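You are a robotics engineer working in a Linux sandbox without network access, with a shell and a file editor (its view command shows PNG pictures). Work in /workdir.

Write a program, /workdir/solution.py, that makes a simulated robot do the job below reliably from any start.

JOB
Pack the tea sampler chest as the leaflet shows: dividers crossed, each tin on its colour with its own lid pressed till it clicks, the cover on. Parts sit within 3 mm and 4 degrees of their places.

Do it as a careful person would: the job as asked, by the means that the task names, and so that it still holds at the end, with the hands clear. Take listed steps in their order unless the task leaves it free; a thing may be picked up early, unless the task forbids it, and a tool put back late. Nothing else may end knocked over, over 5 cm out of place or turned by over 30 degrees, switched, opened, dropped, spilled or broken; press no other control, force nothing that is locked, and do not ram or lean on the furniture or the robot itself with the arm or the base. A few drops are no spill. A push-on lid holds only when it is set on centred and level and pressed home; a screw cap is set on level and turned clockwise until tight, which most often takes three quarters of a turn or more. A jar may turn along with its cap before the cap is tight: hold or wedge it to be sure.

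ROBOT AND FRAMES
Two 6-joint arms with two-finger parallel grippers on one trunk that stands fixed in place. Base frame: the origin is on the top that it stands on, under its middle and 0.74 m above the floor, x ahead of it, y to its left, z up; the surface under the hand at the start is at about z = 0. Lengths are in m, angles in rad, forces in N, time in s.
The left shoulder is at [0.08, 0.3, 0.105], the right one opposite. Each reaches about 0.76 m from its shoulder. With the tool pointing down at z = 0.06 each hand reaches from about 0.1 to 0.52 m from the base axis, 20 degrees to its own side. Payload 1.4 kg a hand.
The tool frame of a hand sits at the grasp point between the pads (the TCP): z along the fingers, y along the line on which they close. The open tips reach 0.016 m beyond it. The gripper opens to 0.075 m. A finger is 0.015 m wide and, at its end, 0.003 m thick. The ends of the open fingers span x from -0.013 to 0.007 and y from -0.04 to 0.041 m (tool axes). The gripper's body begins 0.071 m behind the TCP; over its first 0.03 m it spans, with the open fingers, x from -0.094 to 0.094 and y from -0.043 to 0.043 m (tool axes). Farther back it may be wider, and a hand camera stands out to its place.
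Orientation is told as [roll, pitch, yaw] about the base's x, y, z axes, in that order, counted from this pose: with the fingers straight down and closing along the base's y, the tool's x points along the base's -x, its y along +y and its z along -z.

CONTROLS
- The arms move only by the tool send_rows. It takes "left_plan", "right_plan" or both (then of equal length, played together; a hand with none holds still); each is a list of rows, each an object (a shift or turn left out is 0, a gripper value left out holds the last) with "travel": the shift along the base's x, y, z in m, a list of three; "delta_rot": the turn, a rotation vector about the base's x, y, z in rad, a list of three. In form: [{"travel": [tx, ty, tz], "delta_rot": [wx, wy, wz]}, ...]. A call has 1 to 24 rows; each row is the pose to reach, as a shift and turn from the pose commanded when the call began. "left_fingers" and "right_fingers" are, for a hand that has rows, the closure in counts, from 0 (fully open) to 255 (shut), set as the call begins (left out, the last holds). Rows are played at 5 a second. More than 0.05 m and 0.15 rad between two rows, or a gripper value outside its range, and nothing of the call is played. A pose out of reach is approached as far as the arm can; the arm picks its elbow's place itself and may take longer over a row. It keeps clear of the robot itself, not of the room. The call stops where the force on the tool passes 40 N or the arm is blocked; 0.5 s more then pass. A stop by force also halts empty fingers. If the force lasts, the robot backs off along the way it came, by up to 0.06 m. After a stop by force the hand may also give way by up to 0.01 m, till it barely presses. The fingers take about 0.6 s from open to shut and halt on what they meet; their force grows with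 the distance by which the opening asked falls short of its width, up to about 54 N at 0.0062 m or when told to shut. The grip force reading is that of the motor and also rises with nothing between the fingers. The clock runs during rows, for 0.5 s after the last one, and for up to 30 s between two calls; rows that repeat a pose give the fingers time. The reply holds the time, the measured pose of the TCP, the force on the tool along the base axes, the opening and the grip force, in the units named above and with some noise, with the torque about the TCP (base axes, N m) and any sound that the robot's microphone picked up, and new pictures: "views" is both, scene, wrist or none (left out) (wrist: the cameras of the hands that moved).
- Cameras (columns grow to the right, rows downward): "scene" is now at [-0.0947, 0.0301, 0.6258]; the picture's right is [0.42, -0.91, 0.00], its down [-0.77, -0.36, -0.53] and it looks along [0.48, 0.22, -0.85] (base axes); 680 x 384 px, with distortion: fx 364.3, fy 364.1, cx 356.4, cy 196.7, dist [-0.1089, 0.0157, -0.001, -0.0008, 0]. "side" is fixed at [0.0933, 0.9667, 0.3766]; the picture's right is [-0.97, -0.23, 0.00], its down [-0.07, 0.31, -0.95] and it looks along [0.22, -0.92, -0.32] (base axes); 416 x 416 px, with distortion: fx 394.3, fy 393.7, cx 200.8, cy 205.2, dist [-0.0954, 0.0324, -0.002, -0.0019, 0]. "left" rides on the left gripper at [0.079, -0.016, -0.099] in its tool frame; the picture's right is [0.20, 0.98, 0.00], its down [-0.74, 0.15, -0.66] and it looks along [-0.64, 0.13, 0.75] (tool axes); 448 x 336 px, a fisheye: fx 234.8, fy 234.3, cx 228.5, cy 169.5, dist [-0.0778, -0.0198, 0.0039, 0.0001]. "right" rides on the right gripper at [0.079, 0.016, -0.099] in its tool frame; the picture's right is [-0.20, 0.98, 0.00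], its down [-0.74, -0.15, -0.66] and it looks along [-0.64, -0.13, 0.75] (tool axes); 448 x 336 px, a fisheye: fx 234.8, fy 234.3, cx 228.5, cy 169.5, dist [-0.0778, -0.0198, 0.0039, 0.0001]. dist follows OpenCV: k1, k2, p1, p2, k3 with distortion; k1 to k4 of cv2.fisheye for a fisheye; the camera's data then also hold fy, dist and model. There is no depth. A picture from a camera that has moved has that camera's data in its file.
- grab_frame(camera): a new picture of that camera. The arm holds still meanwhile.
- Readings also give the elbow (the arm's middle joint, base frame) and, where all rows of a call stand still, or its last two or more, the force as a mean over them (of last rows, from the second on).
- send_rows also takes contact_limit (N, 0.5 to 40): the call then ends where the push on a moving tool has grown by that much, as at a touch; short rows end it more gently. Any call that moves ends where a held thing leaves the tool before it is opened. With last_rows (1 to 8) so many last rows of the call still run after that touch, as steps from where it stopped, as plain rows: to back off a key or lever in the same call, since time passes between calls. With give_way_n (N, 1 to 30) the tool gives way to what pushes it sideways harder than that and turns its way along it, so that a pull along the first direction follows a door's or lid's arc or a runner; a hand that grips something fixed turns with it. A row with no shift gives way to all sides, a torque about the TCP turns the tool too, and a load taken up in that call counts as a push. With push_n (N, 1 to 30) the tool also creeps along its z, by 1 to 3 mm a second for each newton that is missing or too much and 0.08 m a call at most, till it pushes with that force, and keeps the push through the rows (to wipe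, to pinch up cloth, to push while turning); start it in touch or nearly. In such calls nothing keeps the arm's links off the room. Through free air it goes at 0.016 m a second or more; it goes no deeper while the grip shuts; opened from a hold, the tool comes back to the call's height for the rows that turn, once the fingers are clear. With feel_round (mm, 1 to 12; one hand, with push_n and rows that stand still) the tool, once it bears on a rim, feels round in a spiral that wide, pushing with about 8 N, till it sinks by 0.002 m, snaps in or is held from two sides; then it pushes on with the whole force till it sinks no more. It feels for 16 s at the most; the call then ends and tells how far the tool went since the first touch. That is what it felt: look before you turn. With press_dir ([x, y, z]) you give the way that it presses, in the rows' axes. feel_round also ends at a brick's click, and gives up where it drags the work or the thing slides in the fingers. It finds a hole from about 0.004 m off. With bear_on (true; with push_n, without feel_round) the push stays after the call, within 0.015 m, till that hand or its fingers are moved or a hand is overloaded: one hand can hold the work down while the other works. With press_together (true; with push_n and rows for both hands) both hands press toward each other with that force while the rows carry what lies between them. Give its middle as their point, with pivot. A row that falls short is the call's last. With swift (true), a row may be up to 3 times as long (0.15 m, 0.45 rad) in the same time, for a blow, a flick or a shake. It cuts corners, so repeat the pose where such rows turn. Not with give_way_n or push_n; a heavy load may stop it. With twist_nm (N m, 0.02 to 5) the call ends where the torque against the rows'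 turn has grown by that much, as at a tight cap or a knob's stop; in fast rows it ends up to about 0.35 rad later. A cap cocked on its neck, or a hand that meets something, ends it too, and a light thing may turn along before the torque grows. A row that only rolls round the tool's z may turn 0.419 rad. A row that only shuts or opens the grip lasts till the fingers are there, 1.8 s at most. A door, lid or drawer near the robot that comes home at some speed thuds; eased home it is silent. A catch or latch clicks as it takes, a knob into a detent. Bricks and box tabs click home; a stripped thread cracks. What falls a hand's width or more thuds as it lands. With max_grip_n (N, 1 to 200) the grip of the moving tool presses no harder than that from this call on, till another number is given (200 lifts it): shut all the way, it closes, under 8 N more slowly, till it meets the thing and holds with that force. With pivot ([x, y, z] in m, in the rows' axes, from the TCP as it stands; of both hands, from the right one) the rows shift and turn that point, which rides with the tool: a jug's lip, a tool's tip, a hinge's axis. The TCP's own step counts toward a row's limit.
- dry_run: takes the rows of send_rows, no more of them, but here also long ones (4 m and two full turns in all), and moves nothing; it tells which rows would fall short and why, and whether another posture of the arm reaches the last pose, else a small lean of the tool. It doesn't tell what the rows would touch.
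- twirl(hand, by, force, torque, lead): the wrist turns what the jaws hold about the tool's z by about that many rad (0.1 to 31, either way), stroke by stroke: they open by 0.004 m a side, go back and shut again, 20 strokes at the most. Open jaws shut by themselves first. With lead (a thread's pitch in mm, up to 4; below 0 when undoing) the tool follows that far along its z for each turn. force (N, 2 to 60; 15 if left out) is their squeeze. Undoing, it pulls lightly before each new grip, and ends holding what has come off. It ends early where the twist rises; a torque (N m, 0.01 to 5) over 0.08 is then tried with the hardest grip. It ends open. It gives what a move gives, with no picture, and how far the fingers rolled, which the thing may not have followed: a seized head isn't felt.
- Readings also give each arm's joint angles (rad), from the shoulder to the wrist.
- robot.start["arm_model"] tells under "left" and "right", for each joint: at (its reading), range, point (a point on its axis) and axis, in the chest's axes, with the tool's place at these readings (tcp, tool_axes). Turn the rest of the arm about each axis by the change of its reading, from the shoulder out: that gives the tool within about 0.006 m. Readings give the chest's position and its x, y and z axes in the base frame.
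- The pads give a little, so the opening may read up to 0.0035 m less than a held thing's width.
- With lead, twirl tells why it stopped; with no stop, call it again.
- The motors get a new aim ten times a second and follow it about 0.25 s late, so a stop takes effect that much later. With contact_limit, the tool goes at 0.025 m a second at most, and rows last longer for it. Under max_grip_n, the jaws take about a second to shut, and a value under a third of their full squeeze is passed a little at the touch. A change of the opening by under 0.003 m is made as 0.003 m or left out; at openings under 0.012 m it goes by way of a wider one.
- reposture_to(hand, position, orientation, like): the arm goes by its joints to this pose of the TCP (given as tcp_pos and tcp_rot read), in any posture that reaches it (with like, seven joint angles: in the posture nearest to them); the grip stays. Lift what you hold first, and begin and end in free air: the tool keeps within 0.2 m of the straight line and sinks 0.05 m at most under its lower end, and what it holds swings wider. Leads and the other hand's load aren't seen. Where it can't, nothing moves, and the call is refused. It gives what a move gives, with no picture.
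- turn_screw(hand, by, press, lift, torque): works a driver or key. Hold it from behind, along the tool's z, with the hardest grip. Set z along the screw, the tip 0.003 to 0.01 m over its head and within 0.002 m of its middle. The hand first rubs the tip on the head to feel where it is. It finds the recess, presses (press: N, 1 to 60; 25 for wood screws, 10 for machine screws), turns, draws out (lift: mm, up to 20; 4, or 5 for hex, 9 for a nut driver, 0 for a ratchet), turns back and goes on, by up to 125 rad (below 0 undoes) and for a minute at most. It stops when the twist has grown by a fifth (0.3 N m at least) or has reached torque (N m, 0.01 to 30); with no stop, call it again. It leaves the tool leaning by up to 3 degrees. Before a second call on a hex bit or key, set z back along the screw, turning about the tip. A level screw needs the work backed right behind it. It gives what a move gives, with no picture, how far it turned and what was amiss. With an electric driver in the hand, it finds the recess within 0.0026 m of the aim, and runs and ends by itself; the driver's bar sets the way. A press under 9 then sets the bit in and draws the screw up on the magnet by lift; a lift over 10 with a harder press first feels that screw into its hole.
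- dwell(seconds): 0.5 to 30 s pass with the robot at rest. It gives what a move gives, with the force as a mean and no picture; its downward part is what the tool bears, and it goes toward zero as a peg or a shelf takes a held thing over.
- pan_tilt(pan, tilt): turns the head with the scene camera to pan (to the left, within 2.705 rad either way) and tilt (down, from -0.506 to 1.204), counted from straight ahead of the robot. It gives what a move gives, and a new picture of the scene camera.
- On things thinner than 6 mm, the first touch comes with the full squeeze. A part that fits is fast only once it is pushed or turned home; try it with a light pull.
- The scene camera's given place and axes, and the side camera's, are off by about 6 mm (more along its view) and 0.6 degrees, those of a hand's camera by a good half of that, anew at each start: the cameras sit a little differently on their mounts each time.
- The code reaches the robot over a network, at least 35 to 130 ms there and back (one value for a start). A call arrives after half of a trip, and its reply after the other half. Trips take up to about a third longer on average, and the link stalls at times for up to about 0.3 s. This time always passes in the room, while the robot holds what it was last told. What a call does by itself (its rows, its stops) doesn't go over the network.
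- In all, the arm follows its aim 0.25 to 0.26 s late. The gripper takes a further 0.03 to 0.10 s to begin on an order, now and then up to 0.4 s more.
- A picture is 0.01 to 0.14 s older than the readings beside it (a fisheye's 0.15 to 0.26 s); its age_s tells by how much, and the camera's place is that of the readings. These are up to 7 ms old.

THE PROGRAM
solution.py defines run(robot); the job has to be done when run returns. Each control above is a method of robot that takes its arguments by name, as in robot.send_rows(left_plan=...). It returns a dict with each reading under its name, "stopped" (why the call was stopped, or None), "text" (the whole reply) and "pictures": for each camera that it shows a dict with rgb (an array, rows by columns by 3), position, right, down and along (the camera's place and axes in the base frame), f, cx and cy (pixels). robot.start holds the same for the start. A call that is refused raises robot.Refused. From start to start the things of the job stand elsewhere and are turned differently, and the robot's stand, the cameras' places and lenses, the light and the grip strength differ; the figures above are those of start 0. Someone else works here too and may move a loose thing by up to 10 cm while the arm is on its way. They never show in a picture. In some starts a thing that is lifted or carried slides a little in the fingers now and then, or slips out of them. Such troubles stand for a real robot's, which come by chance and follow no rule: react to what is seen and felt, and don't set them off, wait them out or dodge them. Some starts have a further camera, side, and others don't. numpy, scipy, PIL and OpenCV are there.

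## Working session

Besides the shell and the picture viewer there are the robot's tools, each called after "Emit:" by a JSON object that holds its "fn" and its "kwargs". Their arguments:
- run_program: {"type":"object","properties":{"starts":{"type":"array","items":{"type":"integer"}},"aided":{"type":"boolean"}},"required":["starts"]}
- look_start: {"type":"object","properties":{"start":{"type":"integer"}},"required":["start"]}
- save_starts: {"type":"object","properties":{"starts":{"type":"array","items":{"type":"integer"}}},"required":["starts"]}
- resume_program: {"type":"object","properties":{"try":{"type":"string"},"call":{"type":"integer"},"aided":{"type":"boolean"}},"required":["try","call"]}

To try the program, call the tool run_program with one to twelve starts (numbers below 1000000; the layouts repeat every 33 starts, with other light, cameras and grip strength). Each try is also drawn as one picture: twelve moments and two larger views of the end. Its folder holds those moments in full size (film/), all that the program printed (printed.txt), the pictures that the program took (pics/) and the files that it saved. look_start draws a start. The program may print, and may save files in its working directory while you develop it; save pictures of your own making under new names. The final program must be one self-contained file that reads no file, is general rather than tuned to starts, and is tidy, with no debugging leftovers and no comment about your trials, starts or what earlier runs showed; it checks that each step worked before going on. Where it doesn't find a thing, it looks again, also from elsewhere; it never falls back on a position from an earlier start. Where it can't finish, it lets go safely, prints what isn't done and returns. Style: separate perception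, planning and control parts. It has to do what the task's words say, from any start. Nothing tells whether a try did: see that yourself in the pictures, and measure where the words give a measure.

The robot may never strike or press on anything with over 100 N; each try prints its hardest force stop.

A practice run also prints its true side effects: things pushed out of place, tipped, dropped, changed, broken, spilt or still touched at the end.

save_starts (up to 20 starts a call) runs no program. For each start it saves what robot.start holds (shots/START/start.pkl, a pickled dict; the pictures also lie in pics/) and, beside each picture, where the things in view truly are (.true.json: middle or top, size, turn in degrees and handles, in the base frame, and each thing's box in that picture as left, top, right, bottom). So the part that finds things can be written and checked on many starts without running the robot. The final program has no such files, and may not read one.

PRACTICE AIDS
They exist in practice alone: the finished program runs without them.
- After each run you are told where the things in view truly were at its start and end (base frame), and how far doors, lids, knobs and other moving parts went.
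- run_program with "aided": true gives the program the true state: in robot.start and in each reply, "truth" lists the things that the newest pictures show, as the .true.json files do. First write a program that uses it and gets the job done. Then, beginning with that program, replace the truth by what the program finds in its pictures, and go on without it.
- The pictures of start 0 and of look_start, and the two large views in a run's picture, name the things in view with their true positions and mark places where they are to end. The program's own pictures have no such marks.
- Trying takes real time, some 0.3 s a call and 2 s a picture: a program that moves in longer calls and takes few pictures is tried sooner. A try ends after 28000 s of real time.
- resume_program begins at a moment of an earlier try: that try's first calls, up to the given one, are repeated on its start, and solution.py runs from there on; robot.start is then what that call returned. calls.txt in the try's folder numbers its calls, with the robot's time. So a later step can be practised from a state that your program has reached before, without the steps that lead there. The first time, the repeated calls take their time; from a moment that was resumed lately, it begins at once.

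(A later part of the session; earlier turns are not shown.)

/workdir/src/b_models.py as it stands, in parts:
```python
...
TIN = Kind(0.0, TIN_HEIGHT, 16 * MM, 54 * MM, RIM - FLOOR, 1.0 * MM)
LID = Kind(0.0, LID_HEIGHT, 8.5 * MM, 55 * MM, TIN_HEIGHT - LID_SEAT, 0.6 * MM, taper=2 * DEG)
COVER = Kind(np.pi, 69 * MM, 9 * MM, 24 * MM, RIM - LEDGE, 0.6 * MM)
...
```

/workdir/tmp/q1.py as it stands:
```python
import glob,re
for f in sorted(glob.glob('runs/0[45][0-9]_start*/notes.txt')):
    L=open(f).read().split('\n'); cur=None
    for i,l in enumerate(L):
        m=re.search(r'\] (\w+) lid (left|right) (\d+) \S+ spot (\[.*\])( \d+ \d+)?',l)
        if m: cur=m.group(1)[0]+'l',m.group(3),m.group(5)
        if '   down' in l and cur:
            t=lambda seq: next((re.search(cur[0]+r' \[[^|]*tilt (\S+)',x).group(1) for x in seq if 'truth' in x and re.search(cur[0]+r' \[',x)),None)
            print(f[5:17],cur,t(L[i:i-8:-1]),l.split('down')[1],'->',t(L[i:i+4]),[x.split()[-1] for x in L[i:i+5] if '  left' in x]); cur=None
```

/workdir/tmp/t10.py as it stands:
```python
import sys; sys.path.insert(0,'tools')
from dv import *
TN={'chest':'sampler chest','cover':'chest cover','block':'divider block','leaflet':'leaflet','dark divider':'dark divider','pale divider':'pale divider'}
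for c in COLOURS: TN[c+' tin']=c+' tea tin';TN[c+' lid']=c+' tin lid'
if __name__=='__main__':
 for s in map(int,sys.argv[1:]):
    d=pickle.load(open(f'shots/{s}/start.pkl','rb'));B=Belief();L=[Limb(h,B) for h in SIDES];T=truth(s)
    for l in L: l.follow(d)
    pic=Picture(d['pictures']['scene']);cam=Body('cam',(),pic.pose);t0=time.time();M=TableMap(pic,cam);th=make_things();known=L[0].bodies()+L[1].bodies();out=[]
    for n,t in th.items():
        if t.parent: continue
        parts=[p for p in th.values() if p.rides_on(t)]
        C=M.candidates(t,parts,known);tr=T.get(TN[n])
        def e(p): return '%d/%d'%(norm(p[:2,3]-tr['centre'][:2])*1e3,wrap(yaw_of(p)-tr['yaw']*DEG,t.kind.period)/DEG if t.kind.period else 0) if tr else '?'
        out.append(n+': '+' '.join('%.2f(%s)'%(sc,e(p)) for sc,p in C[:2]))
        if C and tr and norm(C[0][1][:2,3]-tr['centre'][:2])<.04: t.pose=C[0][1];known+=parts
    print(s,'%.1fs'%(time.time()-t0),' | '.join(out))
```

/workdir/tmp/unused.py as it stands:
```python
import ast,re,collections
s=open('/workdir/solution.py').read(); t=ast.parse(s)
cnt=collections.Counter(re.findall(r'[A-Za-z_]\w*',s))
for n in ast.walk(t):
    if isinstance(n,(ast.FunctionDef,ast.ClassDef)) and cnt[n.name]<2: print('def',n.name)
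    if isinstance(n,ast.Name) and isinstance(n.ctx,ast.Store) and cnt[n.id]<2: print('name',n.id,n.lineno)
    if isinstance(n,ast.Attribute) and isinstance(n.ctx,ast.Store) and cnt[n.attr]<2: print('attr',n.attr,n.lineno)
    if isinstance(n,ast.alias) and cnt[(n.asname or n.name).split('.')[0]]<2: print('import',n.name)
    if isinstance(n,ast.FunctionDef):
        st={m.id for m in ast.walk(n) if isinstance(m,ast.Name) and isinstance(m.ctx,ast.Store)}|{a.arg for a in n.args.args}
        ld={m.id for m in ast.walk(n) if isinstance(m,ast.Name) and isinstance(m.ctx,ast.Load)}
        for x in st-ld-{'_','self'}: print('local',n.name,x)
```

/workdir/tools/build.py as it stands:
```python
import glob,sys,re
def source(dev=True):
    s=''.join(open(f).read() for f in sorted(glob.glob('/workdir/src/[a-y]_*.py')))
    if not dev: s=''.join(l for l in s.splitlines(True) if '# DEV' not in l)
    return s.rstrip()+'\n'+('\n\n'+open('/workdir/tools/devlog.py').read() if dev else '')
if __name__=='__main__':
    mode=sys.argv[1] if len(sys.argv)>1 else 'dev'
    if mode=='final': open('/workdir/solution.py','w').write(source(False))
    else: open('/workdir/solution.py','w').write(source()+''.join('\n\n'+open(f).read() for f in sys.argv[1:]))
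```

Emit:
{"fn": "run_program", "kwargs": {"starts": [5,20,27,16,3,14,22,30], "aided": true}}

```text
start 5: the program ran to its end; ended at 591 s after 415 calls; force stops 0; side effects: none; picture: runs/054_start5/film.png
truly, at the start (base frame, m): sampler chest middle [0.308, 0.068, 0.021], turned -78.0 degrees; dark divider middle [0.21, 0.237, 0.025], turned -60.0 degrees; pale divider middle [0.255, 0.263, 0.025], turned -60.0 degrees; red tea tin middle [0.301, -0.081, 0.029], turned 43.0 degrees; yellow tea tin middle [0.472, 0.085, 0.029], turned 47.0 degrees; green tea tin middle [0.324, -0.199, 0.029], turned 112.0 degrees; blue tea tin middle [0.095, -0.125, 0.029], turned 88.0 degrees; chest cover middle [0.405, 0.308, 0.035], turned 102.0 degrees; red tin lid middle [0.406, -0.156, 0.008], turned -82.0 degrees; yellow tin lid middle [0.168, 0.073, 0.008], turned 157.0 degrees; green tin lid middle [0.234, -0.178, 0.008], turned 99.0 degrees; blue tin lid middle [0.191, -0.349, 0.008], turned 164.0 degrees; divider block middle [0.232, 0.25, 0.01], turned -60.0 degrees; leaflet middle [0.629, 0.044, 0.133], turned -88.0 degrees
truly, at the end (base frame, m): sampler chest middle [0.308, 0.068, 0.021], turned -78.0 degrees; dark divider middle [0.308, 0.069, 0.025], turned -78.0 degrees; pale divider middle [0.309, 0.068, 0.025], turned 12.0 degrees; red tea tin middle [0.332, 0.107, 0.037], turned 41.0 degrees; yellow tea tin middle [0.344, 0.043, 0.037], turned 13.0 degrees; green tea tin middle [0.272, 0.093, 0.037], turned 124.0 degrees; blue tea tin middle [0.284, 0.029, 0.037], turned 85.0 degrees; chest cover middle [0.308, 0.068, 0.065], turned 102.0 degrees; red tin lid middle [0.332, 0.107, 0.063], turned -56.0 degrees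; yellow tin lid middle [0.344, 0.043, 0.063], turned -178.0 degrees; green tin lid middle [0.272, 0.093, 0.063], turned 140.0 degrees; blue tin lid middle [0.284, 0.029, 0.063], turned 10.0 degrees; divider block middle [0.23, 0.249, 0.01], turned -60.0 degrees
pretend yellow lid: stopped in row 22 (right hand): the held thing left the tool; the commanded pose is now the measured one.
FLIP yellow lid legs 2 tilt 0
tins off r 0.9 y 1.1 g 1.1 b 0.9
calls 414 looks 138 cpu 65 t 590.8

start 20: the program ran to its end; ended at 1084 s after 661 calls; force stops 0; side effects: none; picture: runs/054_start20/film.png
truly, at the start (base frame, m): sampler chest middle [0.517, -0.004, 0.021], turned -156.0 degrees; dark divider middle [0.722, 0.171, 0.025], turned -175.0 degrees; pale divider middle [0.726, 0.119, 0.025], turned -175.0 degrees; red tea tin middle [0.116, -0.032, 0.029], turned 168.0 degrees; yellow tea tin middle [0.273, -0.276, 0.029], turned -27.0 degrees; green tea tin middle [0.317, 0.031, 0.029], turned 164.0 degrees; blue tea tin middle [0.354, 0.281, 0.029], turned -76.0 degrees; chest cover middle [0.768, -0.101, 0.035], turned -158.0 degrees; red tin lid middle [0.345, -0.058, 0.008], turned 16.0 degrees; yellow tin lid middle [0.216, -0.035, 0.008], turned -33.0 degrees; green tin lid middle [0.289, -0.171, 0.008], turned -51.0 degrees; blue tin lid middle [0.224, 0.086, 0.008], turned -2.0 degrees; leaflet middle [0.588, -0.346, 0.133], turned 179.0 degrees; divider block middle [0.724, 0.145, 0.01], turned -175.0 degrees
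truly, at the end (base frame, m): 
FLIP blue lid legs 1 tilt 180
The blue lid: stopped in row 1 (left hand): the held thing left the tool; the commanded pose is now the measured one.
The blue lid: the left arm has no free way.
Not done: the blue lid.
Not done: the cover.
calls 660 looks 226 cpu 194 t None

start 27: the program ran to its end; ended at 730 s after 486 calls; force stops 0; side effects: none; picture: runs/054_start27/film.png
truly, at the start (base frame, m): sampler chest middle [0.226, 0.155, 0.021], turned -179.0 degrees; dark divider middle [0.181, 0.319, 0.025], turned -62.0 degrees; pale divider middle [0.227, 0.344, 0.025], turned -62.0 degrees; red tea tin middle [0.269, -0.068, 0.029], turned 71.0 degrees; yellow tea tin middle [0.155, -0.038, 0.029], turned 59.0 degrees; green tea tin middle [0.411, 0.097, 0.029], turned 179.0 degrees; blue tea tin middle [0.225, -0.15, 0.029], turned 179.0 degrees; chest cover middle [0.388, 0.333, 0.035], turned -98.0 degrees; red tin lid middle [0.361, -0.104, 0.008], turned -99.0 degrees; yellow tin lid middle [0.329, -0.186, 0.008], turned 95.0 degrees; green tin lid middle [0.47, -0.22, 0.008], turned -178.0 degrees; blue tin lid middle [0.264, -0.273, 0.008], turned -89.0 degrees; divider block middle [0.204, 0.332, 0.01], turned -62.0 degrees; leaflet middle [0.612, 0.049, 0.133], turned -82.0 degrees
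truly, at the end (base frame, m): sampler chest middle [0.226, 0.155, 0.021], turned -179.0 degrees; dark divider middle [0.227, 0.154, 0.025], turned 1.0 degrees; pale divider middle [0.226, 0.155, 0.025], turned -88.0 degrees; red tea tin middle [0.26, 0.125, 0.037], turned 57.0 degrees; yellow tea tin middle [0.195, 0.124, 0.037], turned 121.0 degrees; green tea tin middle [0.258, 0.187, 0.037], turned 135.0 degrees; blue tea tin middle [0.192, 0.184, 0.037], turned -151.0 degrees; chest cover middle [0.225, 0.155, 0.065], turned -178.0 degrees; red tin lid middle [0.26, 0.125, 0.063], turned -83.0 degrees; yellow tin lid middle [0.195, 0.124, 0.063], turned 126.0 degrees; green tin lid middle [0.258, 0.187, 0.063], turned -6.0 degrees; blue tin lid middle [0.192, 0.184, 0.063], turned 3.0 degrees; divider block middle [0.204, 0.332, 0.01], turned -62.0 degrees
The blue tin: the left arm cannot get down to it.
FLIP green lid legs 1 tilt None
The blue lid: the right arm cannot get down to it.
tins off r 0.7 y 1.2 g 0.7 b 1.4
calls 485 looks 168 cpu 83 t 730.3

start 16: the program ran to its end; ended at 912 s after 559 calls; force stops 0; side effects: none; picture: runs/054_start16/film.png
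truly, at the start (base frame, m): sampler chest middle [0.293, -0.011, 0.021], turned -173.0 degrees; dark divider middle [0.147, 0.216, 0.025], turned -94.0 degrees; pale divider middle [0.198, 0.213, 0.025], turned -94.0 degrees; red tea tin middle [0.344, -0.394, 0.029], turned 76.0 degrees; yellow tea tin middle [0.119, -0.064, 0.029], turned -118.0 degrees; green tea tin middle [0.105, 0.03, 0.029], turned 114.0 degrees; blue tea tin middle [0.549, -0.284, 0.029], turned -130.0 degrees; chest cover middle [0.355, 0.203, 0.035], turned 98.0 degrees; red tin lid middle [0.24, -0.47, 0.008], turned -55.0 degrees; yellow tin lid middle [0.345, -0.261, 0.008], turned -156.0 degrees; green tin lid middle [0.218, -0.238, 0.008], turned -42.0 degrees; blue tin lid middle [0.319, -0.151, 0.008], turned 126.0 degrees; divider block middle [0.172, 0.214, 0.01], turned -94.0 degrees; leaflet middle [0.579, -0.008, 0.133], turned -96.0 degrees
truly, at the end (base frame, m): sampler chest middle [0.293, -0.011, 0.021], turned -173.0 degrees; dark divider middle [0.292, -0.011, 0.025], turned -173.0 degrees; pale divider middle [0.293, -0.01, 0.025], turned -83.0 degrees; red tea tin middle [0.329, -0.037, 0.037], turned 169.0 degrees; yellow tea tin middle [0.263, -0.045, 0.037], turned -171.0 degrees; green tea tin middle [0.321, 0.023, 0.037], turned 76.0 degrees; blue tea tin middle [0.255, 0.015, 0.037], turned -108.0 degrees; chest cover middle [0.292, -0.01, 0.065], turned 7.0 degrees; red tin lid middle [0.329, -0.037, 0.063], turned 42.0 degrees; yellow tin lid middle [0.263, -0.045, 0.063], turned -119.0 degrees; green tin lid middle [0.321, 0.023, 0.063], turned 10.0 degrees; blue tin lid middle [0.255, 0.015, 0.063], turned 149.0 degrees; divider block middle [0.171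, 0.215, 0.01], turned -94.0 degrees
The red tin: stopped in row 10 (right hand): the held thing left the tool; the commanded pose is now the measured one.
FLIP green lid legs 5 tilt 0
tins off r 0.6 y 1.3 g 0.9 b 1.8
calls 558 looks 202 cpu 418 t 911.7

start 3: the program ran to its end; ended at 740 s after 487 calls; force stops 0; side effects: none; picture: runs/054_start3/film.png
truly, at the start (base frame, m): sampler chest middle [0.333, -0.156, 0.021], turned -110.0 degrees; dark divider middle [0.138, 0.009, 0.025], turned -100.0 degrees; pale divider middle [0.189, -0.001, 0.025], turned -100.0 degrees; red tea tin middle [0.154, -0.15, 0.029], turned -18.0 degrees; yellow tea tin middle [0.166, -0.239, 0.029], turned 105.0 degrees; green tea tin middle [0.261, -0.351, 0.029], turned 143.0 degrees; blue tea tin middle [0.386, -0.438, 0.029], turned -3.0 degrees; chest cover middle [0.399, 0.091, 0.035], turned -89.0 degrees; red tin lid middle [0.454, -0.308, 0.008], turned 166.0 degrees; yellow tin lid middle [0.371, -0.532, 0.008], turned 92.0 degrees; green tin lid middle [0.066, -0.51, 0.008], turned 155.0 degrees; blue tin lid middle [0.28, -0.446, 0.008], turned 75.0 degrees; leaflet middle [0.62, -0.15, 0.133], turned -91.0 degrees; divider block middle [0.163, 0.004, 0.01], turned -100.0 degrees
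truly, at the end (base frame, m): sampler chest middle [0.333, -0.156, 0.021], turned -110.0 degrees; dark divider middle [0.333, -0.156, 0.025], turned -110.0 degrees; pale divider middle [0.332, -0.156, 0.025], turned 160.0 degrees; red tea tin middle [0.372, -0.135, 0.037], turned -37.0 degrees; yellow tea tin middle [0.351, -0.197, 0.037], turned 161.0 degrees; green tea tin middle [0.315, -0.115, 0.037], turned 153.0 degrees; blue tea tin middle [0.293, -0.177, 0.037], turned 36.0 degrees; chest cover middle [0.334, -0.156, 0.065], turned -110.0 degrees; red tin lid middle [0.372, -0.135, 0.063], turned -168.0 degrees; yellow tin lid middle [0.351, -0.197, 0.063], turned 146.0 degrees; green tin lid middle [0.315, -0.115, 0.063], turned 29.0 degrees; blue tin lid middle [0.293, -0.177, 0.063], turned 130.0 degrees; divider block middle [0.163, 0.004, 0.01], turned -100.0 degrees
FLIP green lid legs 1 tilt 180
tins off r 1.3 y 0.4 g 0.4 b 0.7
calls 486 looks 166 cpu 93 t 739.4

start 14: the program ran to its end; ended at 615 s after 435 calls; force stops 0; side effects: none; picture: runs/054_start14/film.png
truly, at the start (base frame, m): sampler chest middle [0.38, 0.172, 0.021], turned 85.0 degrees; dark divider middle [0.167, 0.364, 0.025], turned -89.0 degrees; pale divider middle [0.219, 0.365, 0.025], turned -89.0 degrees; red tea tin middle [0.342, -0.081, 0.029], turned -152.0 degrees; yellow tea tin middle [0.254, -0.187, 0.029], turned 131.0 degrees; green tea tin middle [0.144, -0.072, 0.029], turned -87.0 degrees; blue tea tin middle [0.19, 0.034, 0.029], turned 154.0 degrees; chest cover middle [0.406, 0.391, 0.035], turned -100.0 degrees; red tin lid middle [0.159, 0.154, 0.008], turned -107.0 degrees; yellow tin lid middle [0.136, -0.185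, 0.008], turned -140.0 degrees; green tin lid middle [0.502, -0.165, 0.008], turned 118.0 degrees; blue tin lid middle [0.456, -0.053, 0.008], turned 66.0 degrees; divider block middle [0.193, 0.365, 0.01], turned -89.0 degrees; leaflet middle [0.631, 0.109, 0.133], turned -93.0 degrees
truly, at the end (base frame, m): sampler chest middle [0.38, 0.172, 0.021], turned 85.0 degrees; dark divider middle [0.38, 0.172, 0.025], turned 86.0 degrees; pale divider middle [0.38, 0.172, 0.025], turned 176.0 degrees; red tea tin middle [0.347, 0.142, 0.037], turned -126.0 degrees; yellow tea tin middle [0.352, 0.208, 0.037], turned 171.0 degrees; green tea tin middle [0.407, 0.138, 0.037], turned -31.0 degrees; blue tea tin middle [0.413, 0.202, 0.037], turned -106.0 degrees; chest cover middle [0.379, 0.172, 0.065], turned -95.0 degrees; red tin lid middle [0.347, 0.142, 0.063], turned -111.0 degrees; yellow tin lid middle [0.352, 0.208, 0.063], turned -56.0 degrees; green tin lid middle [0.407, 0.138, 0.063], turned 144.0 degrees; blue tin lid middle [0.413, 0.202, 0.063], turned 62.0 degrees; divider block middle [0.192, 0.365, 0.01], turned -89.0 degrees
FLIP yellow lid legs 2 tilt 0
tins off r 0.5 y 0.7 g 1.5 b 0.5
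calls 434 looks 147 cpu 66 t 615.3

start 22: the program ran to its end; ended at 813 s after 525 calls; force stops 0; side effects: none; picture: runs/054_start22/film.png
truly, at the start (base frame, m): sampler chest middle [0.201, 0.175, 0.021], turned -12.0 degrees; dark divider middle [0.157, 0.407, 0.025], turned -111.0 degrees; pale divider middle [0.205, 0.389, 0.025], turned -111.0 degrees; red tea tin middle [0.262, -0.213, 0.029], turned 125.0 degrees; yellow tea tin middle [0.26, -0.063, 0.029], turned -32.0 degrees; green tea tin middle [0.356, 0.294, 0.029], turned -16.0 degrees; blue tea tin middle [0.061, 0.09, 0.029], turned -95.0 degrees; chest cover middle [0.362, 0.507, 0.035], turned 146.0 degrees; red tin lid middle [0.367, 0.132, 0.008], turned 171.0 degrees; yellow tin lid middle [0.138, 0.001, 0.008], turned 41.0 degrees; green tin lid middle [0.028, -0.124, 0.008], turned 161.0 degrees; blue tin lid middle [0.405, -0.022, 0.008], turned 161.0 degrees; leaflet middle [0.581, 0.118, 0.133], turned -83.0 degrees; divider block middle [0.181, 0.398, 0.01], turned -111.0 degrees
truly, at the end (base frame, m): sampler chest middle [0.2, 0.176, 0.021], turned -12.0 degrees; dark divider middle [0.2, 0.176, 0.025], turned 168.0 degrees; pale divider middle [0.201, 0.176, 0.025], turned 78.0 degrees; red tea tin middle [0.174, 0.212, 0.037], turned -172.0 degrees; yellow tea tin middle [0.239, 0.199, 0.037], turned 1.0 degrees; green tea tin middle [0.161, 0.153, 0.037], turned -102.0 degrees; blue tea tin middle [0.226, 0.14, 0.037], turned -136.0 degrees; chest cover middle [0.199, 0.175, 0.065], turned -12.0 degrees; red tin lid middle [0.174, 0.212, 0.063], turned -126.0 degrees; yellow tin lid middle [0.239, 0.199, 0.063], turned 58.0 degrees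; green tin lid middle [0.161, 0.153, 0.063], turned 4.0 degrees; blue tin lid middle [0.226, 0.14, 0.063], turned 150.0 degrees; divider block middle [0.175, 0.4, 0.01], turned -109.0 degrees
The red lid: it did not click.
pretend green lid: the right arm cannot get down to it.
FLIP green lid legs 3 tilt 180
tins off r 1.0 y 0.6 g 0.6 b 1.0
calls 524 looks 169 cpu 112 t 813.0

start 30: the program ran to its end; ended at 800 s after 552 calls; force stops 0; side effects: none; picture: runs/054_start30/film.png
truly, at the start (base frame, m): sampler chest middle [0.31, 0.046, 0.021], turned -88.0 degrees; dark divider middle [0.202, 0.259, 0.025], turned -74.0 degrees; pale divider middle [0.252, 0.273, 0.025], turned -74.0 degrees; red tea tin middle [0.425, -0.125, 0.029], turned -147.0 degrees; yellow tea tin middle [0.292, -0.315, 0.029], turned -3.0 degrees; green tea tin middle [0.505, -0.311, 0.029], turned -154.0 degrees; blue tea tin middle [0.312, -0.113, 0.029], turned -140.0 degrees; chest cover middle [0.424, 0.252, 0.035], turned -86.0 degrees; red tin lid middle [0.207, -0.21, 0.008], turned 150.0 degrees; yellow tin lid middle [0.455, 0.094, 0.008], turned 119.0 degrees; green tin lid middle [0.144, 0.083, 0.008], turned -87.0 degrees; blue tin lid middle [0.092, -0.087, 0.008], turned -158.0 degrees; divider block middle [0.227, 0.266, 0.01], turned -74.0 degrees; leaflet middle [0.637, 0.123, 0.133], turned -96.0 degrees
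truly, at the end (base frame, m): sampler chest middle [0.31, 0.046, 0.021], turned -88.0 degrees; dark divider middle [0.309, 0.045, 0.025], turned -88.0 degrees; pale divider middle [0.31, 0.046, 0.025], turned 2.0 degrees; red tea tin middle [0.338, 0.079, 0.037], turned -115.0 degrees; yellow tea tin middle [0.342, 0.014, 0.037], turned 74.0 degrees; green tea tin middle [0.277, 0.077, 0.037], turned -121.0 degrees; blue tea tin middle [0.28, 0.013, 0.037], turned -119.0 degrees; chest cover middle [0.31, 0.046, 0.065], turned -88.0 degrees; red tin lid middle [0.338, 0.079, 0.063], turned -163.0 degrees; yellow tin lid middle [0.342, 0.014, 0.063], turned -166.0 degrees; green tin lid middle [0.277, 0.077, 0.063], turned -114.0 degrees; blue tin lid middle [0.28, 0.013, 0.063], turned -80.0 degrees; divider block middle [0.223, 0.265, 0.01], turned -74.0 degrees
FLIP yellow lid legs 1 tilt None
tins off r 1.8 y 0.4 g 1.3 b 0.9
calls 551 looks 199 cpu 127 t 800.1
```

```bash
cd /workdir && for s in 20 27 16 3 22 30; do echo "== $s"; sed -n '/RESULT/,$p' runs/054_start$s/notes.txt | grep -E "^\[[0-9/]+\] (SETBACK|RESULT|(red|yellow|green|blue) (lid|tin) )|hollow"  | cut -c1-130 | awk '!/hollow/{if(h)print "      h:" h; h=""; print} /hollow/{h=h" "$NF}'; done; python3 tmp/q1.py | grep ^054
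```

```text
== 20
[476/154] RESULT blue lid 1 180
[484/158] blue lid left 30 1.6 seat [0.  0.  6.5] 0 0
      h: 0.62
[487/160] blue lid left 135 2.5 spot [0.  0.  6.9] 180 92
      h: 0.63
[512/170] blue lid left 30 1.5 seat [0.  0.  6.5] 0 0
      h: 0.62
[516/172] blue lid left 135 2.1 spot [0.  0.  6.9] 180 92
      h: 0.62
[540/182] blue lid right 65 0.5 spot [-0.   0.   6.9] 92 92
[567/192] blue lid left 30 1.9 seat [0.  0.  6.5] 0 0
      h: 0.6
[573/194] blue lid left 135 1.8 spot [0.  0.  6.9] 180 92
      h: 0.6
[598/204] blue lid left 30 1.5 seat [0.  0.  6.5] 0 0
      h: 0.59
[602/206] blue lid left 135 1.9 spot [0.  0.  6.9] 180 92
      h: 0.59
[627/216] blue lid left 30 1.5 seat [0.  0.  6.5] 0 0
      h: 0.61
[631/218] blue lid left 135 2.0 spot [0.  0.  6.9] 180 92
      h: 0.61
[646/223] SETBACK The blue lid stopped in row 1 (left hand): the held thing left the tool; the commanded pose is now the measured 
[652/224] blue lid right 30 2.5 seat [-0.   0.   6.5] 0 0
      h: 0.43
[656/226] blue lid left 135 4.3 spot [0.  0.  6.9] 180 92
[660/226] SETBACK The blue lid the left arm has no free way
== 27
[300/105] RESULT green lid 1 None
[303/106] green lid left 20 1.3 seat [0.  0.  6.5] 0 0
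      h: 0.66
[307/108] green lid right 135 2.9 spot [ 0.  -0.   6.9] 180 92
      h: 0.63
[335/118] green lid left 35 7.4 spot [0.  0.  6.9] 93 0
      h: 0.88
[363/128] green lid left 10 0.8 seat [0.  0.  6.5] 0 0
      h: 0.94 0.9 0.94
[404/140] blue lid right 30 2.9 seat [0.  0.  6.5] 0 0
[410/142] SETBACK The blue lid the right arm cannot get down to it
[410/142] blue lid right 30 4.3 seat [0.  0.  6.5] 0 0
== 16
[444/162] RESULT green lid 5 0
[447/163] green lid right 10 1.0 seat [0.  0.  6.5] 0 0
      h: 0.92 0.86 0.89
[485/175] blue lid right 20 0.8 seat [0.  0.  6.5] 0 0
== 3
[295/103] RESULT green lid 1 180
[298/104] green lid right 20 1.2 seat [-0.   0.   6.5] 0 0
      h: 0.56
[302/106] green lid right 145 12.2 spot [0.  0.  6.9] 180 92
      h: 0.59 0.62 0.55
[327/116] green lid left 35 9.4 spot [0.  0.  6.9] 92 0
      h: 0.93
[355/126] green lid left 20 1.4 seat [0.  0.  6.5] 0 0
      h: 0.93 0.9 0.9
[394/138] blue lid right 20 1.2 seat [0.  0.  6.5] 0 0
== 22
[337/107] RESULT green lid 3 180
[340/108] green lid right 20 1.3 seat [0.  0.  6.5] 0 0
      h: 0.6
[343/110] green lid right 135 2.0 spot [0.  0.  6.9] 180 92
      h: 0.54
[370/120] green lid left 35 5.6 spot [0.  0.  6.9] 92 0
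      h: 0.93
[398/130] green lid right 20 1.3 seat [0.  0.  6.5] 0 0
      h: 0.95 0.89 0.91
[439/142] blue lid left 20 1.2 seat [0.  0.  6.5] 0 0
== 30
[267/94] RESULT yellow lid 1 None
[270/95] yellow lid right 20 1.1 seat [0.  0.  6.5] 0 0
      h: 0.76
[273/97] yellow lid right 135 3.4 spot [0.  0.  6.9] 180 92
      h: 0.65
[297/107] yellow lid right 85 2.1 spot [-0.   0.   6.9] 93 92
[321/117] yellow lid right 20 0.7 seat [0.  0.  6.5] 0 0
      h: 0.77
[324/119] yellow lid right 135 8.5 spot [0.  0.  6.9] 180 92
      h: 0.75
[347/129] yellow lid right 85 0.6 spot [ 0.  -0.   6.9] 92 92
[371/139] yellow lid right 35 4.7 spot [0.  0.  6.9] 92 0
      h: 0.96
[396/149] yellow lid right 20 0.8 seat [ 0.  -0.   6.5] 0 0
      h: 1.0 0.99 1.01
[435/161] green lid right 20 1.0 seat [-0.   0.   6.5] 0 0
[481/173] blue lid left 20 1.4 seat [ 0.  -0.   6.5] 0 0
054_start14/ ('yl', '5', ' 0 0') 0/0  [-0.3 -0.3 -0.5 -0.2  0.3  0.1] -> None ['False']
054_start16/ ('gl', '175', ' 180 180') 180/2  [-0.  -0.8 -0.8 -0.3 -0.   0. ] -> None ['False']
054_start16/ ('gl', '175', ' 180 180') 180/2  [-0.8  0.1 -0.8 -0.1 -0.1 -0.2] -> None ['False']
054_start16/ ('gl', '175', ' 180 180') 180/2  [-0.5 -0.2 -1.  -0.1  0.1  0. ] -> None ['False']
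054_start16/ ('gl', '175', ' 180 180') 180/2  [ 0.7 -0.3  0.  -0.2  0.1 -0.2] -> None ['False']
054_start16/ ('gl', '175', ' 180 180') 180/3  [-0.3 -0.8 -0.9 -0.2  0.1 -0.2] -> None ['False']
054_start16/ ('gl', '175', ' 180 180') 180/3  [-0.3 -0.9 -1.  -0.3  0.2 -0. ] -> None ['False']
054_start20/ ('bl', '135', ' 180 92') 91/88  [-1.8 -2.3  1.9 -0.6  0.7  0.1] -> 92/180 ['False']
054_start20/ ('bl', '135', ' 180 92') 92/92  [-0.9 -0.6 -1.7  0.2  0.6  0.2] -> None ['False']
054_start20/ ('bl', '135', ' 180 92') 92/92  [-1.8 -0.2 -1.  -0.1  0.4  0.2] -> 92/94 ['False']
054_start20/ ('bl', '65', ' 92 92') 92/90  [ 0.  -0.5  1.2  0.1 -0.   0.1] -> 92/180 ['False']
054_start20/ ('bl', '135', ' 180 92') 92/92  [-0.6 -0.6 -0.1 -0.   0.2  0. ] -> 92/180 ['False']
054_start20/ ('bl', '135', ' 180 92') 92/92  [-0.9 -0.1 -1.2 -0.2 -0.1 -0.1] -> None ['False']
054_start22/ ('gl', '145', ' 180 92') 92/88  [ 0.3  1.4 -0.3  0.1  0.1  0.1] -> 92/180 ['True']
054_start22/ ('gl', '135', ' 180 92') 91/92  [-0.2 -0.3  0.5  0.6  0.5 -0.3] -> 92/90 ['False']
054_start22/ ('gl', '35', ' 92 0') 1/1  [-1.1 -2.2  7.3 -0.6 -0.2  0.1] -> None ['False']
054_start27/ ('gl', '135', ' 180 92') 91/88  [-1.3  1.3  2.4  1.   0.8 -0.1] -> None ['False']
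054_start27/ ('gl', '135', ' 180 92') 92/92  [-0.9  0.2 -0.7 -0.   0.3  0.1] -> 93/94 ['False']
054_start27/ ('gl', '35', ' 93 0') 0/0  [-0.3 -0.2  2.4 -0.2  0.3  0.4] -> None ['False']
054_start3/n ('gl', '145', ' 180 92') 92/87  [ 1.7 -1.2  0.6 -0.3 -0.1 -0.2] -> 92/180 ['False']
054_start3/n ('gl', '145', ' 180 92') 92/93  [-1.1  0.1  1.3 -0.   0.   0.3] -> 92/90 ['False']
054_start3/n ('gl', '35', ' 92 0') 0/1  [ 0.6  2.   3.6  0.5  0.  -0.7] -> None ['False']
054_start30/ ('yl', '135', ' 180 92') 91/88  [-0.8  2.4  3.2  0.7  0.4 -0.2] -> None ['False']
054_start30/ ('yl', '135', ' 180 92') 92/92  [-0.5  0.3  0.2 -0.1  0.4 -0.1] -> 93/94 ['False']
054_start30/ ('yl', '85', ' 93 92') 92/92  [-0.6 -0.9  0.1 -0.  -0.   0.1] -> 92/180 ['False']
054_start30/ ('yl', '135', ' 180 92') 92/92  [-1.1 -1.2 -1.1 -0.   0.1 -0.1] -> 92/90 ['False']
054_start30/ ('yl', '85', ' 92 92') 92/91  [-0.1 -0.3 -0.4 -0.1 -0.1 -0. ] -> 92/91 ['False']
054_start30/ ('yl', '35', ' 92 0') 0/3  [-1.8  1.5  2.1  0.2  0.4 -0.3] -> None ['False']
054_start5/n ('yl', '135', ' 180 92') 0/0  [ 0.3  0.9 -0.8 -0.1  0.1  0.2] -> None ['False']
```

```bash
cd /workdir && sed -i 's/taper=2 \* DEG/taper=3 * DEG/' src/b_models.py && grep -H "left the tool\|not in the hand" runs/0[2-5][0-9]_*/printed.txt | sed 's/: stopped in row/ row/; s/(\(left\|right\) hand).*//; s/runs.//; s/.printed.txt//' | awk '{printf "%s; ", $0}'; echo; ls -d runs/0[2-5][0-9]_* | wc -l
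```

```text
020_start12:The red lid row 6 ; 023_start44:The green tin row 8 ; 025_start40:The green tin row 7 ; 025_start46:The blue tin row 8 ; 026_start40:The blue tin row 10 ; 026_start40:The blue tin row 6 ; 026_start46:The dark divider row 9 ; 026_start74:The yellow tin row 10 ; 026_start74:The yellow tin row 15 ; 027_start62:The cover row 8 ; 027_start62:The cover row 5 ; 034_start46:The blue tin row 5 ; 035_start68:The yellow tin row 6 ; 035_start73:The blue tin row 11 ; 035_start78:The blue tin row 8 ; 039_start82:The blue tin row 5 ; 039_start82:The cover row 10 ; 039_start83:The cover row 6 ; 039_start87:The yellow tin row 6 ; 039_start87:The green tin row 9 ; 040_start100:The yellow tin row 10 ; 040_start93:The yellow tin row 5 ; 041_start107:The blue tin row 5 ; 041_start110:The yellow tin row 5 ; 041_start110:The cover row 6 ; 045_start118:The red tin row 6 ; 046_start131:The red tin row 9 ; 046_start134:The green lid row 8 ; 046_start137:The red tin row 8 ; 053_start20:The green lid row 10 ; 053_start5:The yellow lid row 6 ; 053_start9:The red lid row 7 ; 054_start16:The red tin row 10 ; 054_start20:The blue lid row 1 ; 054_start5:pretend yellow lid row 22 ; 
185
```

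```bash
cd /workdir && (timeout 570 python3 tmp/p1.py $(seq 0 16) > tmp/pa.txt 2>&1 &) ; timeout 570 python3 tmp/p1.py $(seq 17 32) > tmp/pb.txt 2>&1; sleep 10; cat tmp/pa.txt tmp/pb.txt
```

```text
0 7s ddL10/2 pdL10/3 rtL10/2 ytL10/2 gtL40/7 btL20/4 rlL10/1 ylL20/2 glL10/1 blL20/2 ccL20/1
1 6s ddL20/3 pdL10/2 rtL20/3 ytR30/4 gtL10/2 btL20/4 rlL30/2 ylR20/1 glR30/2 blR20/1 ccL20/1
2 6s ddR30/2 pdL10/3 rtR20/3 ytL20/3 gtL10/2 btL20/4 rlL20/1 ylR20/1 glR10/2 blR20/1 ccL20/0
3 6s ddR10/1 pdR20/1 rtR10/2 ytR10/4 gtR10/2 btR20/4 rlR10/1 ylR20/1 glR10/1 blR20/1 ccR30/1
4 7s ddR40/4 pdL10/3 rtL20/3 ytR20/3 gtL10/2 btR20/4 rlL10/1 ylL20/1 glR20/1 blR20/1 ccL20/1
5 6s ddL10/3 pdL10/2 rtL20/3 ytL20/3 gtR20/3 btR20/4 rlR20/1 ylL20/1 glR20/1 blR10/2 ccL20/1
6 6s ddL10/2 pdL10/2 rtL10/2 ytR20/3 gtL20/3 btR20/4 rlL10/1 ylL10/1 glR30/2 blR20/1 ccL20/1
7 7s ddL5/2 pdL10/2 rtL45/7 ytL5/4 gtR30/5 btR40/8 rlL10/1 ylL10/1 glL20/1 blL20/1 ccL20/1
8 8s ddL10/2 pdL20/2 rtL10/4 ytL10/2 gtL5/8 btR30/4 rlL40/4 ylL20/1 glL10/1 blL20/1 ccL20/0
9 6s ddL10/3 pdR30/2 rtR10/2 ytR20/3 gtR10/3 btL20/4 rlR20/1 ylR30/2 glR5/3 blR10/1 ccL20/1
10 6s ddL10/1 pdL10/2 rtL10/2 ytL10/2 gtL30/4 btL20/4 rlL20/1 ylR40/5 glL10/1 blL20/1 ccL20/1
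11 8s ddL10/2 pdL10/2 rtL20/3 ytL10/3 gtR10/1> gtL10/2 btL10/3 rlR40/4 ylR30/2 glL20/1 blL20/1 ccL20/1
12 6s ddL10/3 pdL10/3 rtR20/3 ytL10/2 gtR20/3 btR20/4 rlR20/1 ylR20/1 glR10/1 blR10/1 ccL20/1
13 6s ddL10/2 pdL10/2 rtL10/3 ytL20/3 gtL10/2 btR30/4 rlL10/1 ylL20/1 glR30/2 blL20/1 ccL20/1
14 7s ddL10/3 pdL10/2 rtL20/3 ytL30/5 gtL10/2 btL10/3 rlL20/1 ylL30/4 glR30/3 blL30/2 ccL20/1
15 6s ddR30/5 pdL10/3 rtR20/3 ytL10/2 gtR20/4 btL10/3 rlL20/1 ylR20/1 glR20/1 blR30/3 ccL20/1
16 8s ddR30/2 pdL10/2 rtR10/2 ytR10/2 gtL10/3 btR30/8 rlR20/1 ylR20/1 glR10/1 blR20/1 ccL20/1
17 7s ddL0/11 pdL10/3 rtL10/3 ytL10/2 gtL20/3 btR20/4 rlR30/2 ylL20/1 glR20/1 blL20/1 ccL20/1
18 7s ddL10/3 pdL10/2 rtL10/2 ytL10/3 gtL20/3 btR20/4 rlR0/2> rlL10/1 ylR20/1 glR20/1 blL20/1 ccL20/1
19 6s ddL5/3 pdL20/2 rtL10/2 ytR30/4 gtR30/4 btL10/3 rlR20/1 ylL20/1 glR20/1 blR20/1 ccL20/1
20 9s ddL50/10 pdL55/27 rtR40/6 ytR30/4 gtL30/5 btL30/4 rlL40/4 ylR30/2 glL30/2 blL20/2 ccR70/23> ccR40/3
21 6s ddL10/3 pdL10/2 rtL10/3 ytR20/3 gtR30/4 btR40/6 rlL20/1 ylR20/1 glL20/1 blR20/1 ccL20/1
22 8s ddL5/4 pdL10/2 rtR30/4 ytL20/3 gtL10/2 btL0/5 rlL10/1 ylL20/1 glR20/2 blL20/1 ccL20/1
23 5s ddL10/2 pdL10/2 rtL10/2 ytR30/4 gtR20/4 btL20/4 rlL20/1 ylL10/1 glR20/1 blR30/2 ccL20/1
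24 7s ddL10/3 pdL10/2 rtL10/2 ytL10/3 gtL10/3 btL20/4 rlL20/1 ylL20/1 glL30/4 blL20/1 ccL20/1
25 7s ddL10/1 pdR20/1 rtR10/3 ytR10/2 gtR10/2 btR20/4 rlR20/1 ylR10/1 glR10/1 blR0/4 ccL20/1
26 6s ddR10/1 pdR20/1 rtR10/2 ytR10/2 gtR20/3 btR5/5 rlR10/1 ylR20/1 glR20/1 blR20/1 ccR30/1
27 6s ddL10/3 pdL10/3 rtR20/3 ytL10/2 gtL10/3 btL20/5 rlL20/1 ylR20/1 glR30/2 blR20/2 ccL20/1
28 7s ddL10/2 pdL10/2 rtL10/3 ytL10/3 gtR20/3 btR20/4 rlL10/1 ylR5/1> ylL20/1 glL20/1 blL10/1 ccL20/1
29 6s ddR20/1 pdL10/2 rtR20/3 ytL10/3 gtR20/3 btL20/4 rlR20/1 ylL20/1 glR20/1 blL30/2 ccL20/0
30 6s ddL10/2 pdL10/2 rtR20/3 ytR20/3 gtR20/3 btR20/4 rlR20/1 ylL20/1 glL20/1 blR20/1 ccL20/1
31 10s ddL5/9 pdL10/3 rtL10/6 ytL10/3 gtL20/3 btL20/4 rlR30/2 ylL20/1 glR40/5 blL30/2 ccL20/0
32 7s ddL10/2 pdL10/2 rtR40/7 ytL5/5 gtL10/2 btL10/3 rlL40/4 ylL10/1 glL20/1 blR20/1 ccL20/1
```

```bash
cd /workdir && python3 tools/build.py final && python3 -m py_compile solution.py && python3 tmp/unused.py; awk 'length>120' solution.py; grep -n "DEV\|say(\|LOG" solution.py; cp solution.py tmp/final_v2.py; md5sum solution.py; wc -l solution.py; ls runs/046_start130 runs/046_start130/film | head -40; cat tools/chk.py
```

```text
1f98f3f4827f2c22e6731f460c9edb67  solution.py
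1942 solution.py
runs/046_start130:
calls.txt
film
film.png
pics
printed.txt
solution.py

runs/046_start130/film:
00_0s.png
01_50s.png
02_82s.png
03_132s.png
04_182s.png
05_263s.png
06_330s.png
07_423s.png
08_471s.png
09_547s.png
10_592s.png
11_613s.png
import sys,numpy as np
SP=np.array([(-32.75,30.75),(32.75,30.75),(-32.75,-30.75),(32.75,-30.75)])
def w(a,p): return abs((a+p/2)%p-p/2)
for l in sys.stdin:
    if not l.strip(): continue
    v=[float(x) for x in l.replace('|',' ').split()]; s=int(v[0]); c=np.array(v[1:3]); a=v[3]
    R=np.array([[np.cos(np.radians(a)),np.sin(np.radians(a))],[-np.sin(np.radians(a)),np.cos(np.radians(a))]])
    d,p,t,cv=v[4:7],v[7:10],np.array(v[10:18]).reshape(4,2),v[18:21]
    n=lambda q:np.hypot(*(np.array(q[:2])-c))
    print(s,'dark %.1f mm %d deg'%(n(d),w(d[2]-a,180)),'pale %.1f mm %d deg'%(n(p),w(p[2]-a-90,180)),'tins',np.linalg.norm((t-c)@R.T-SP,axis=1).round(1),'cover %.1f mm %d deg'%(n(cv),w(cv[2]-a,180)))
```

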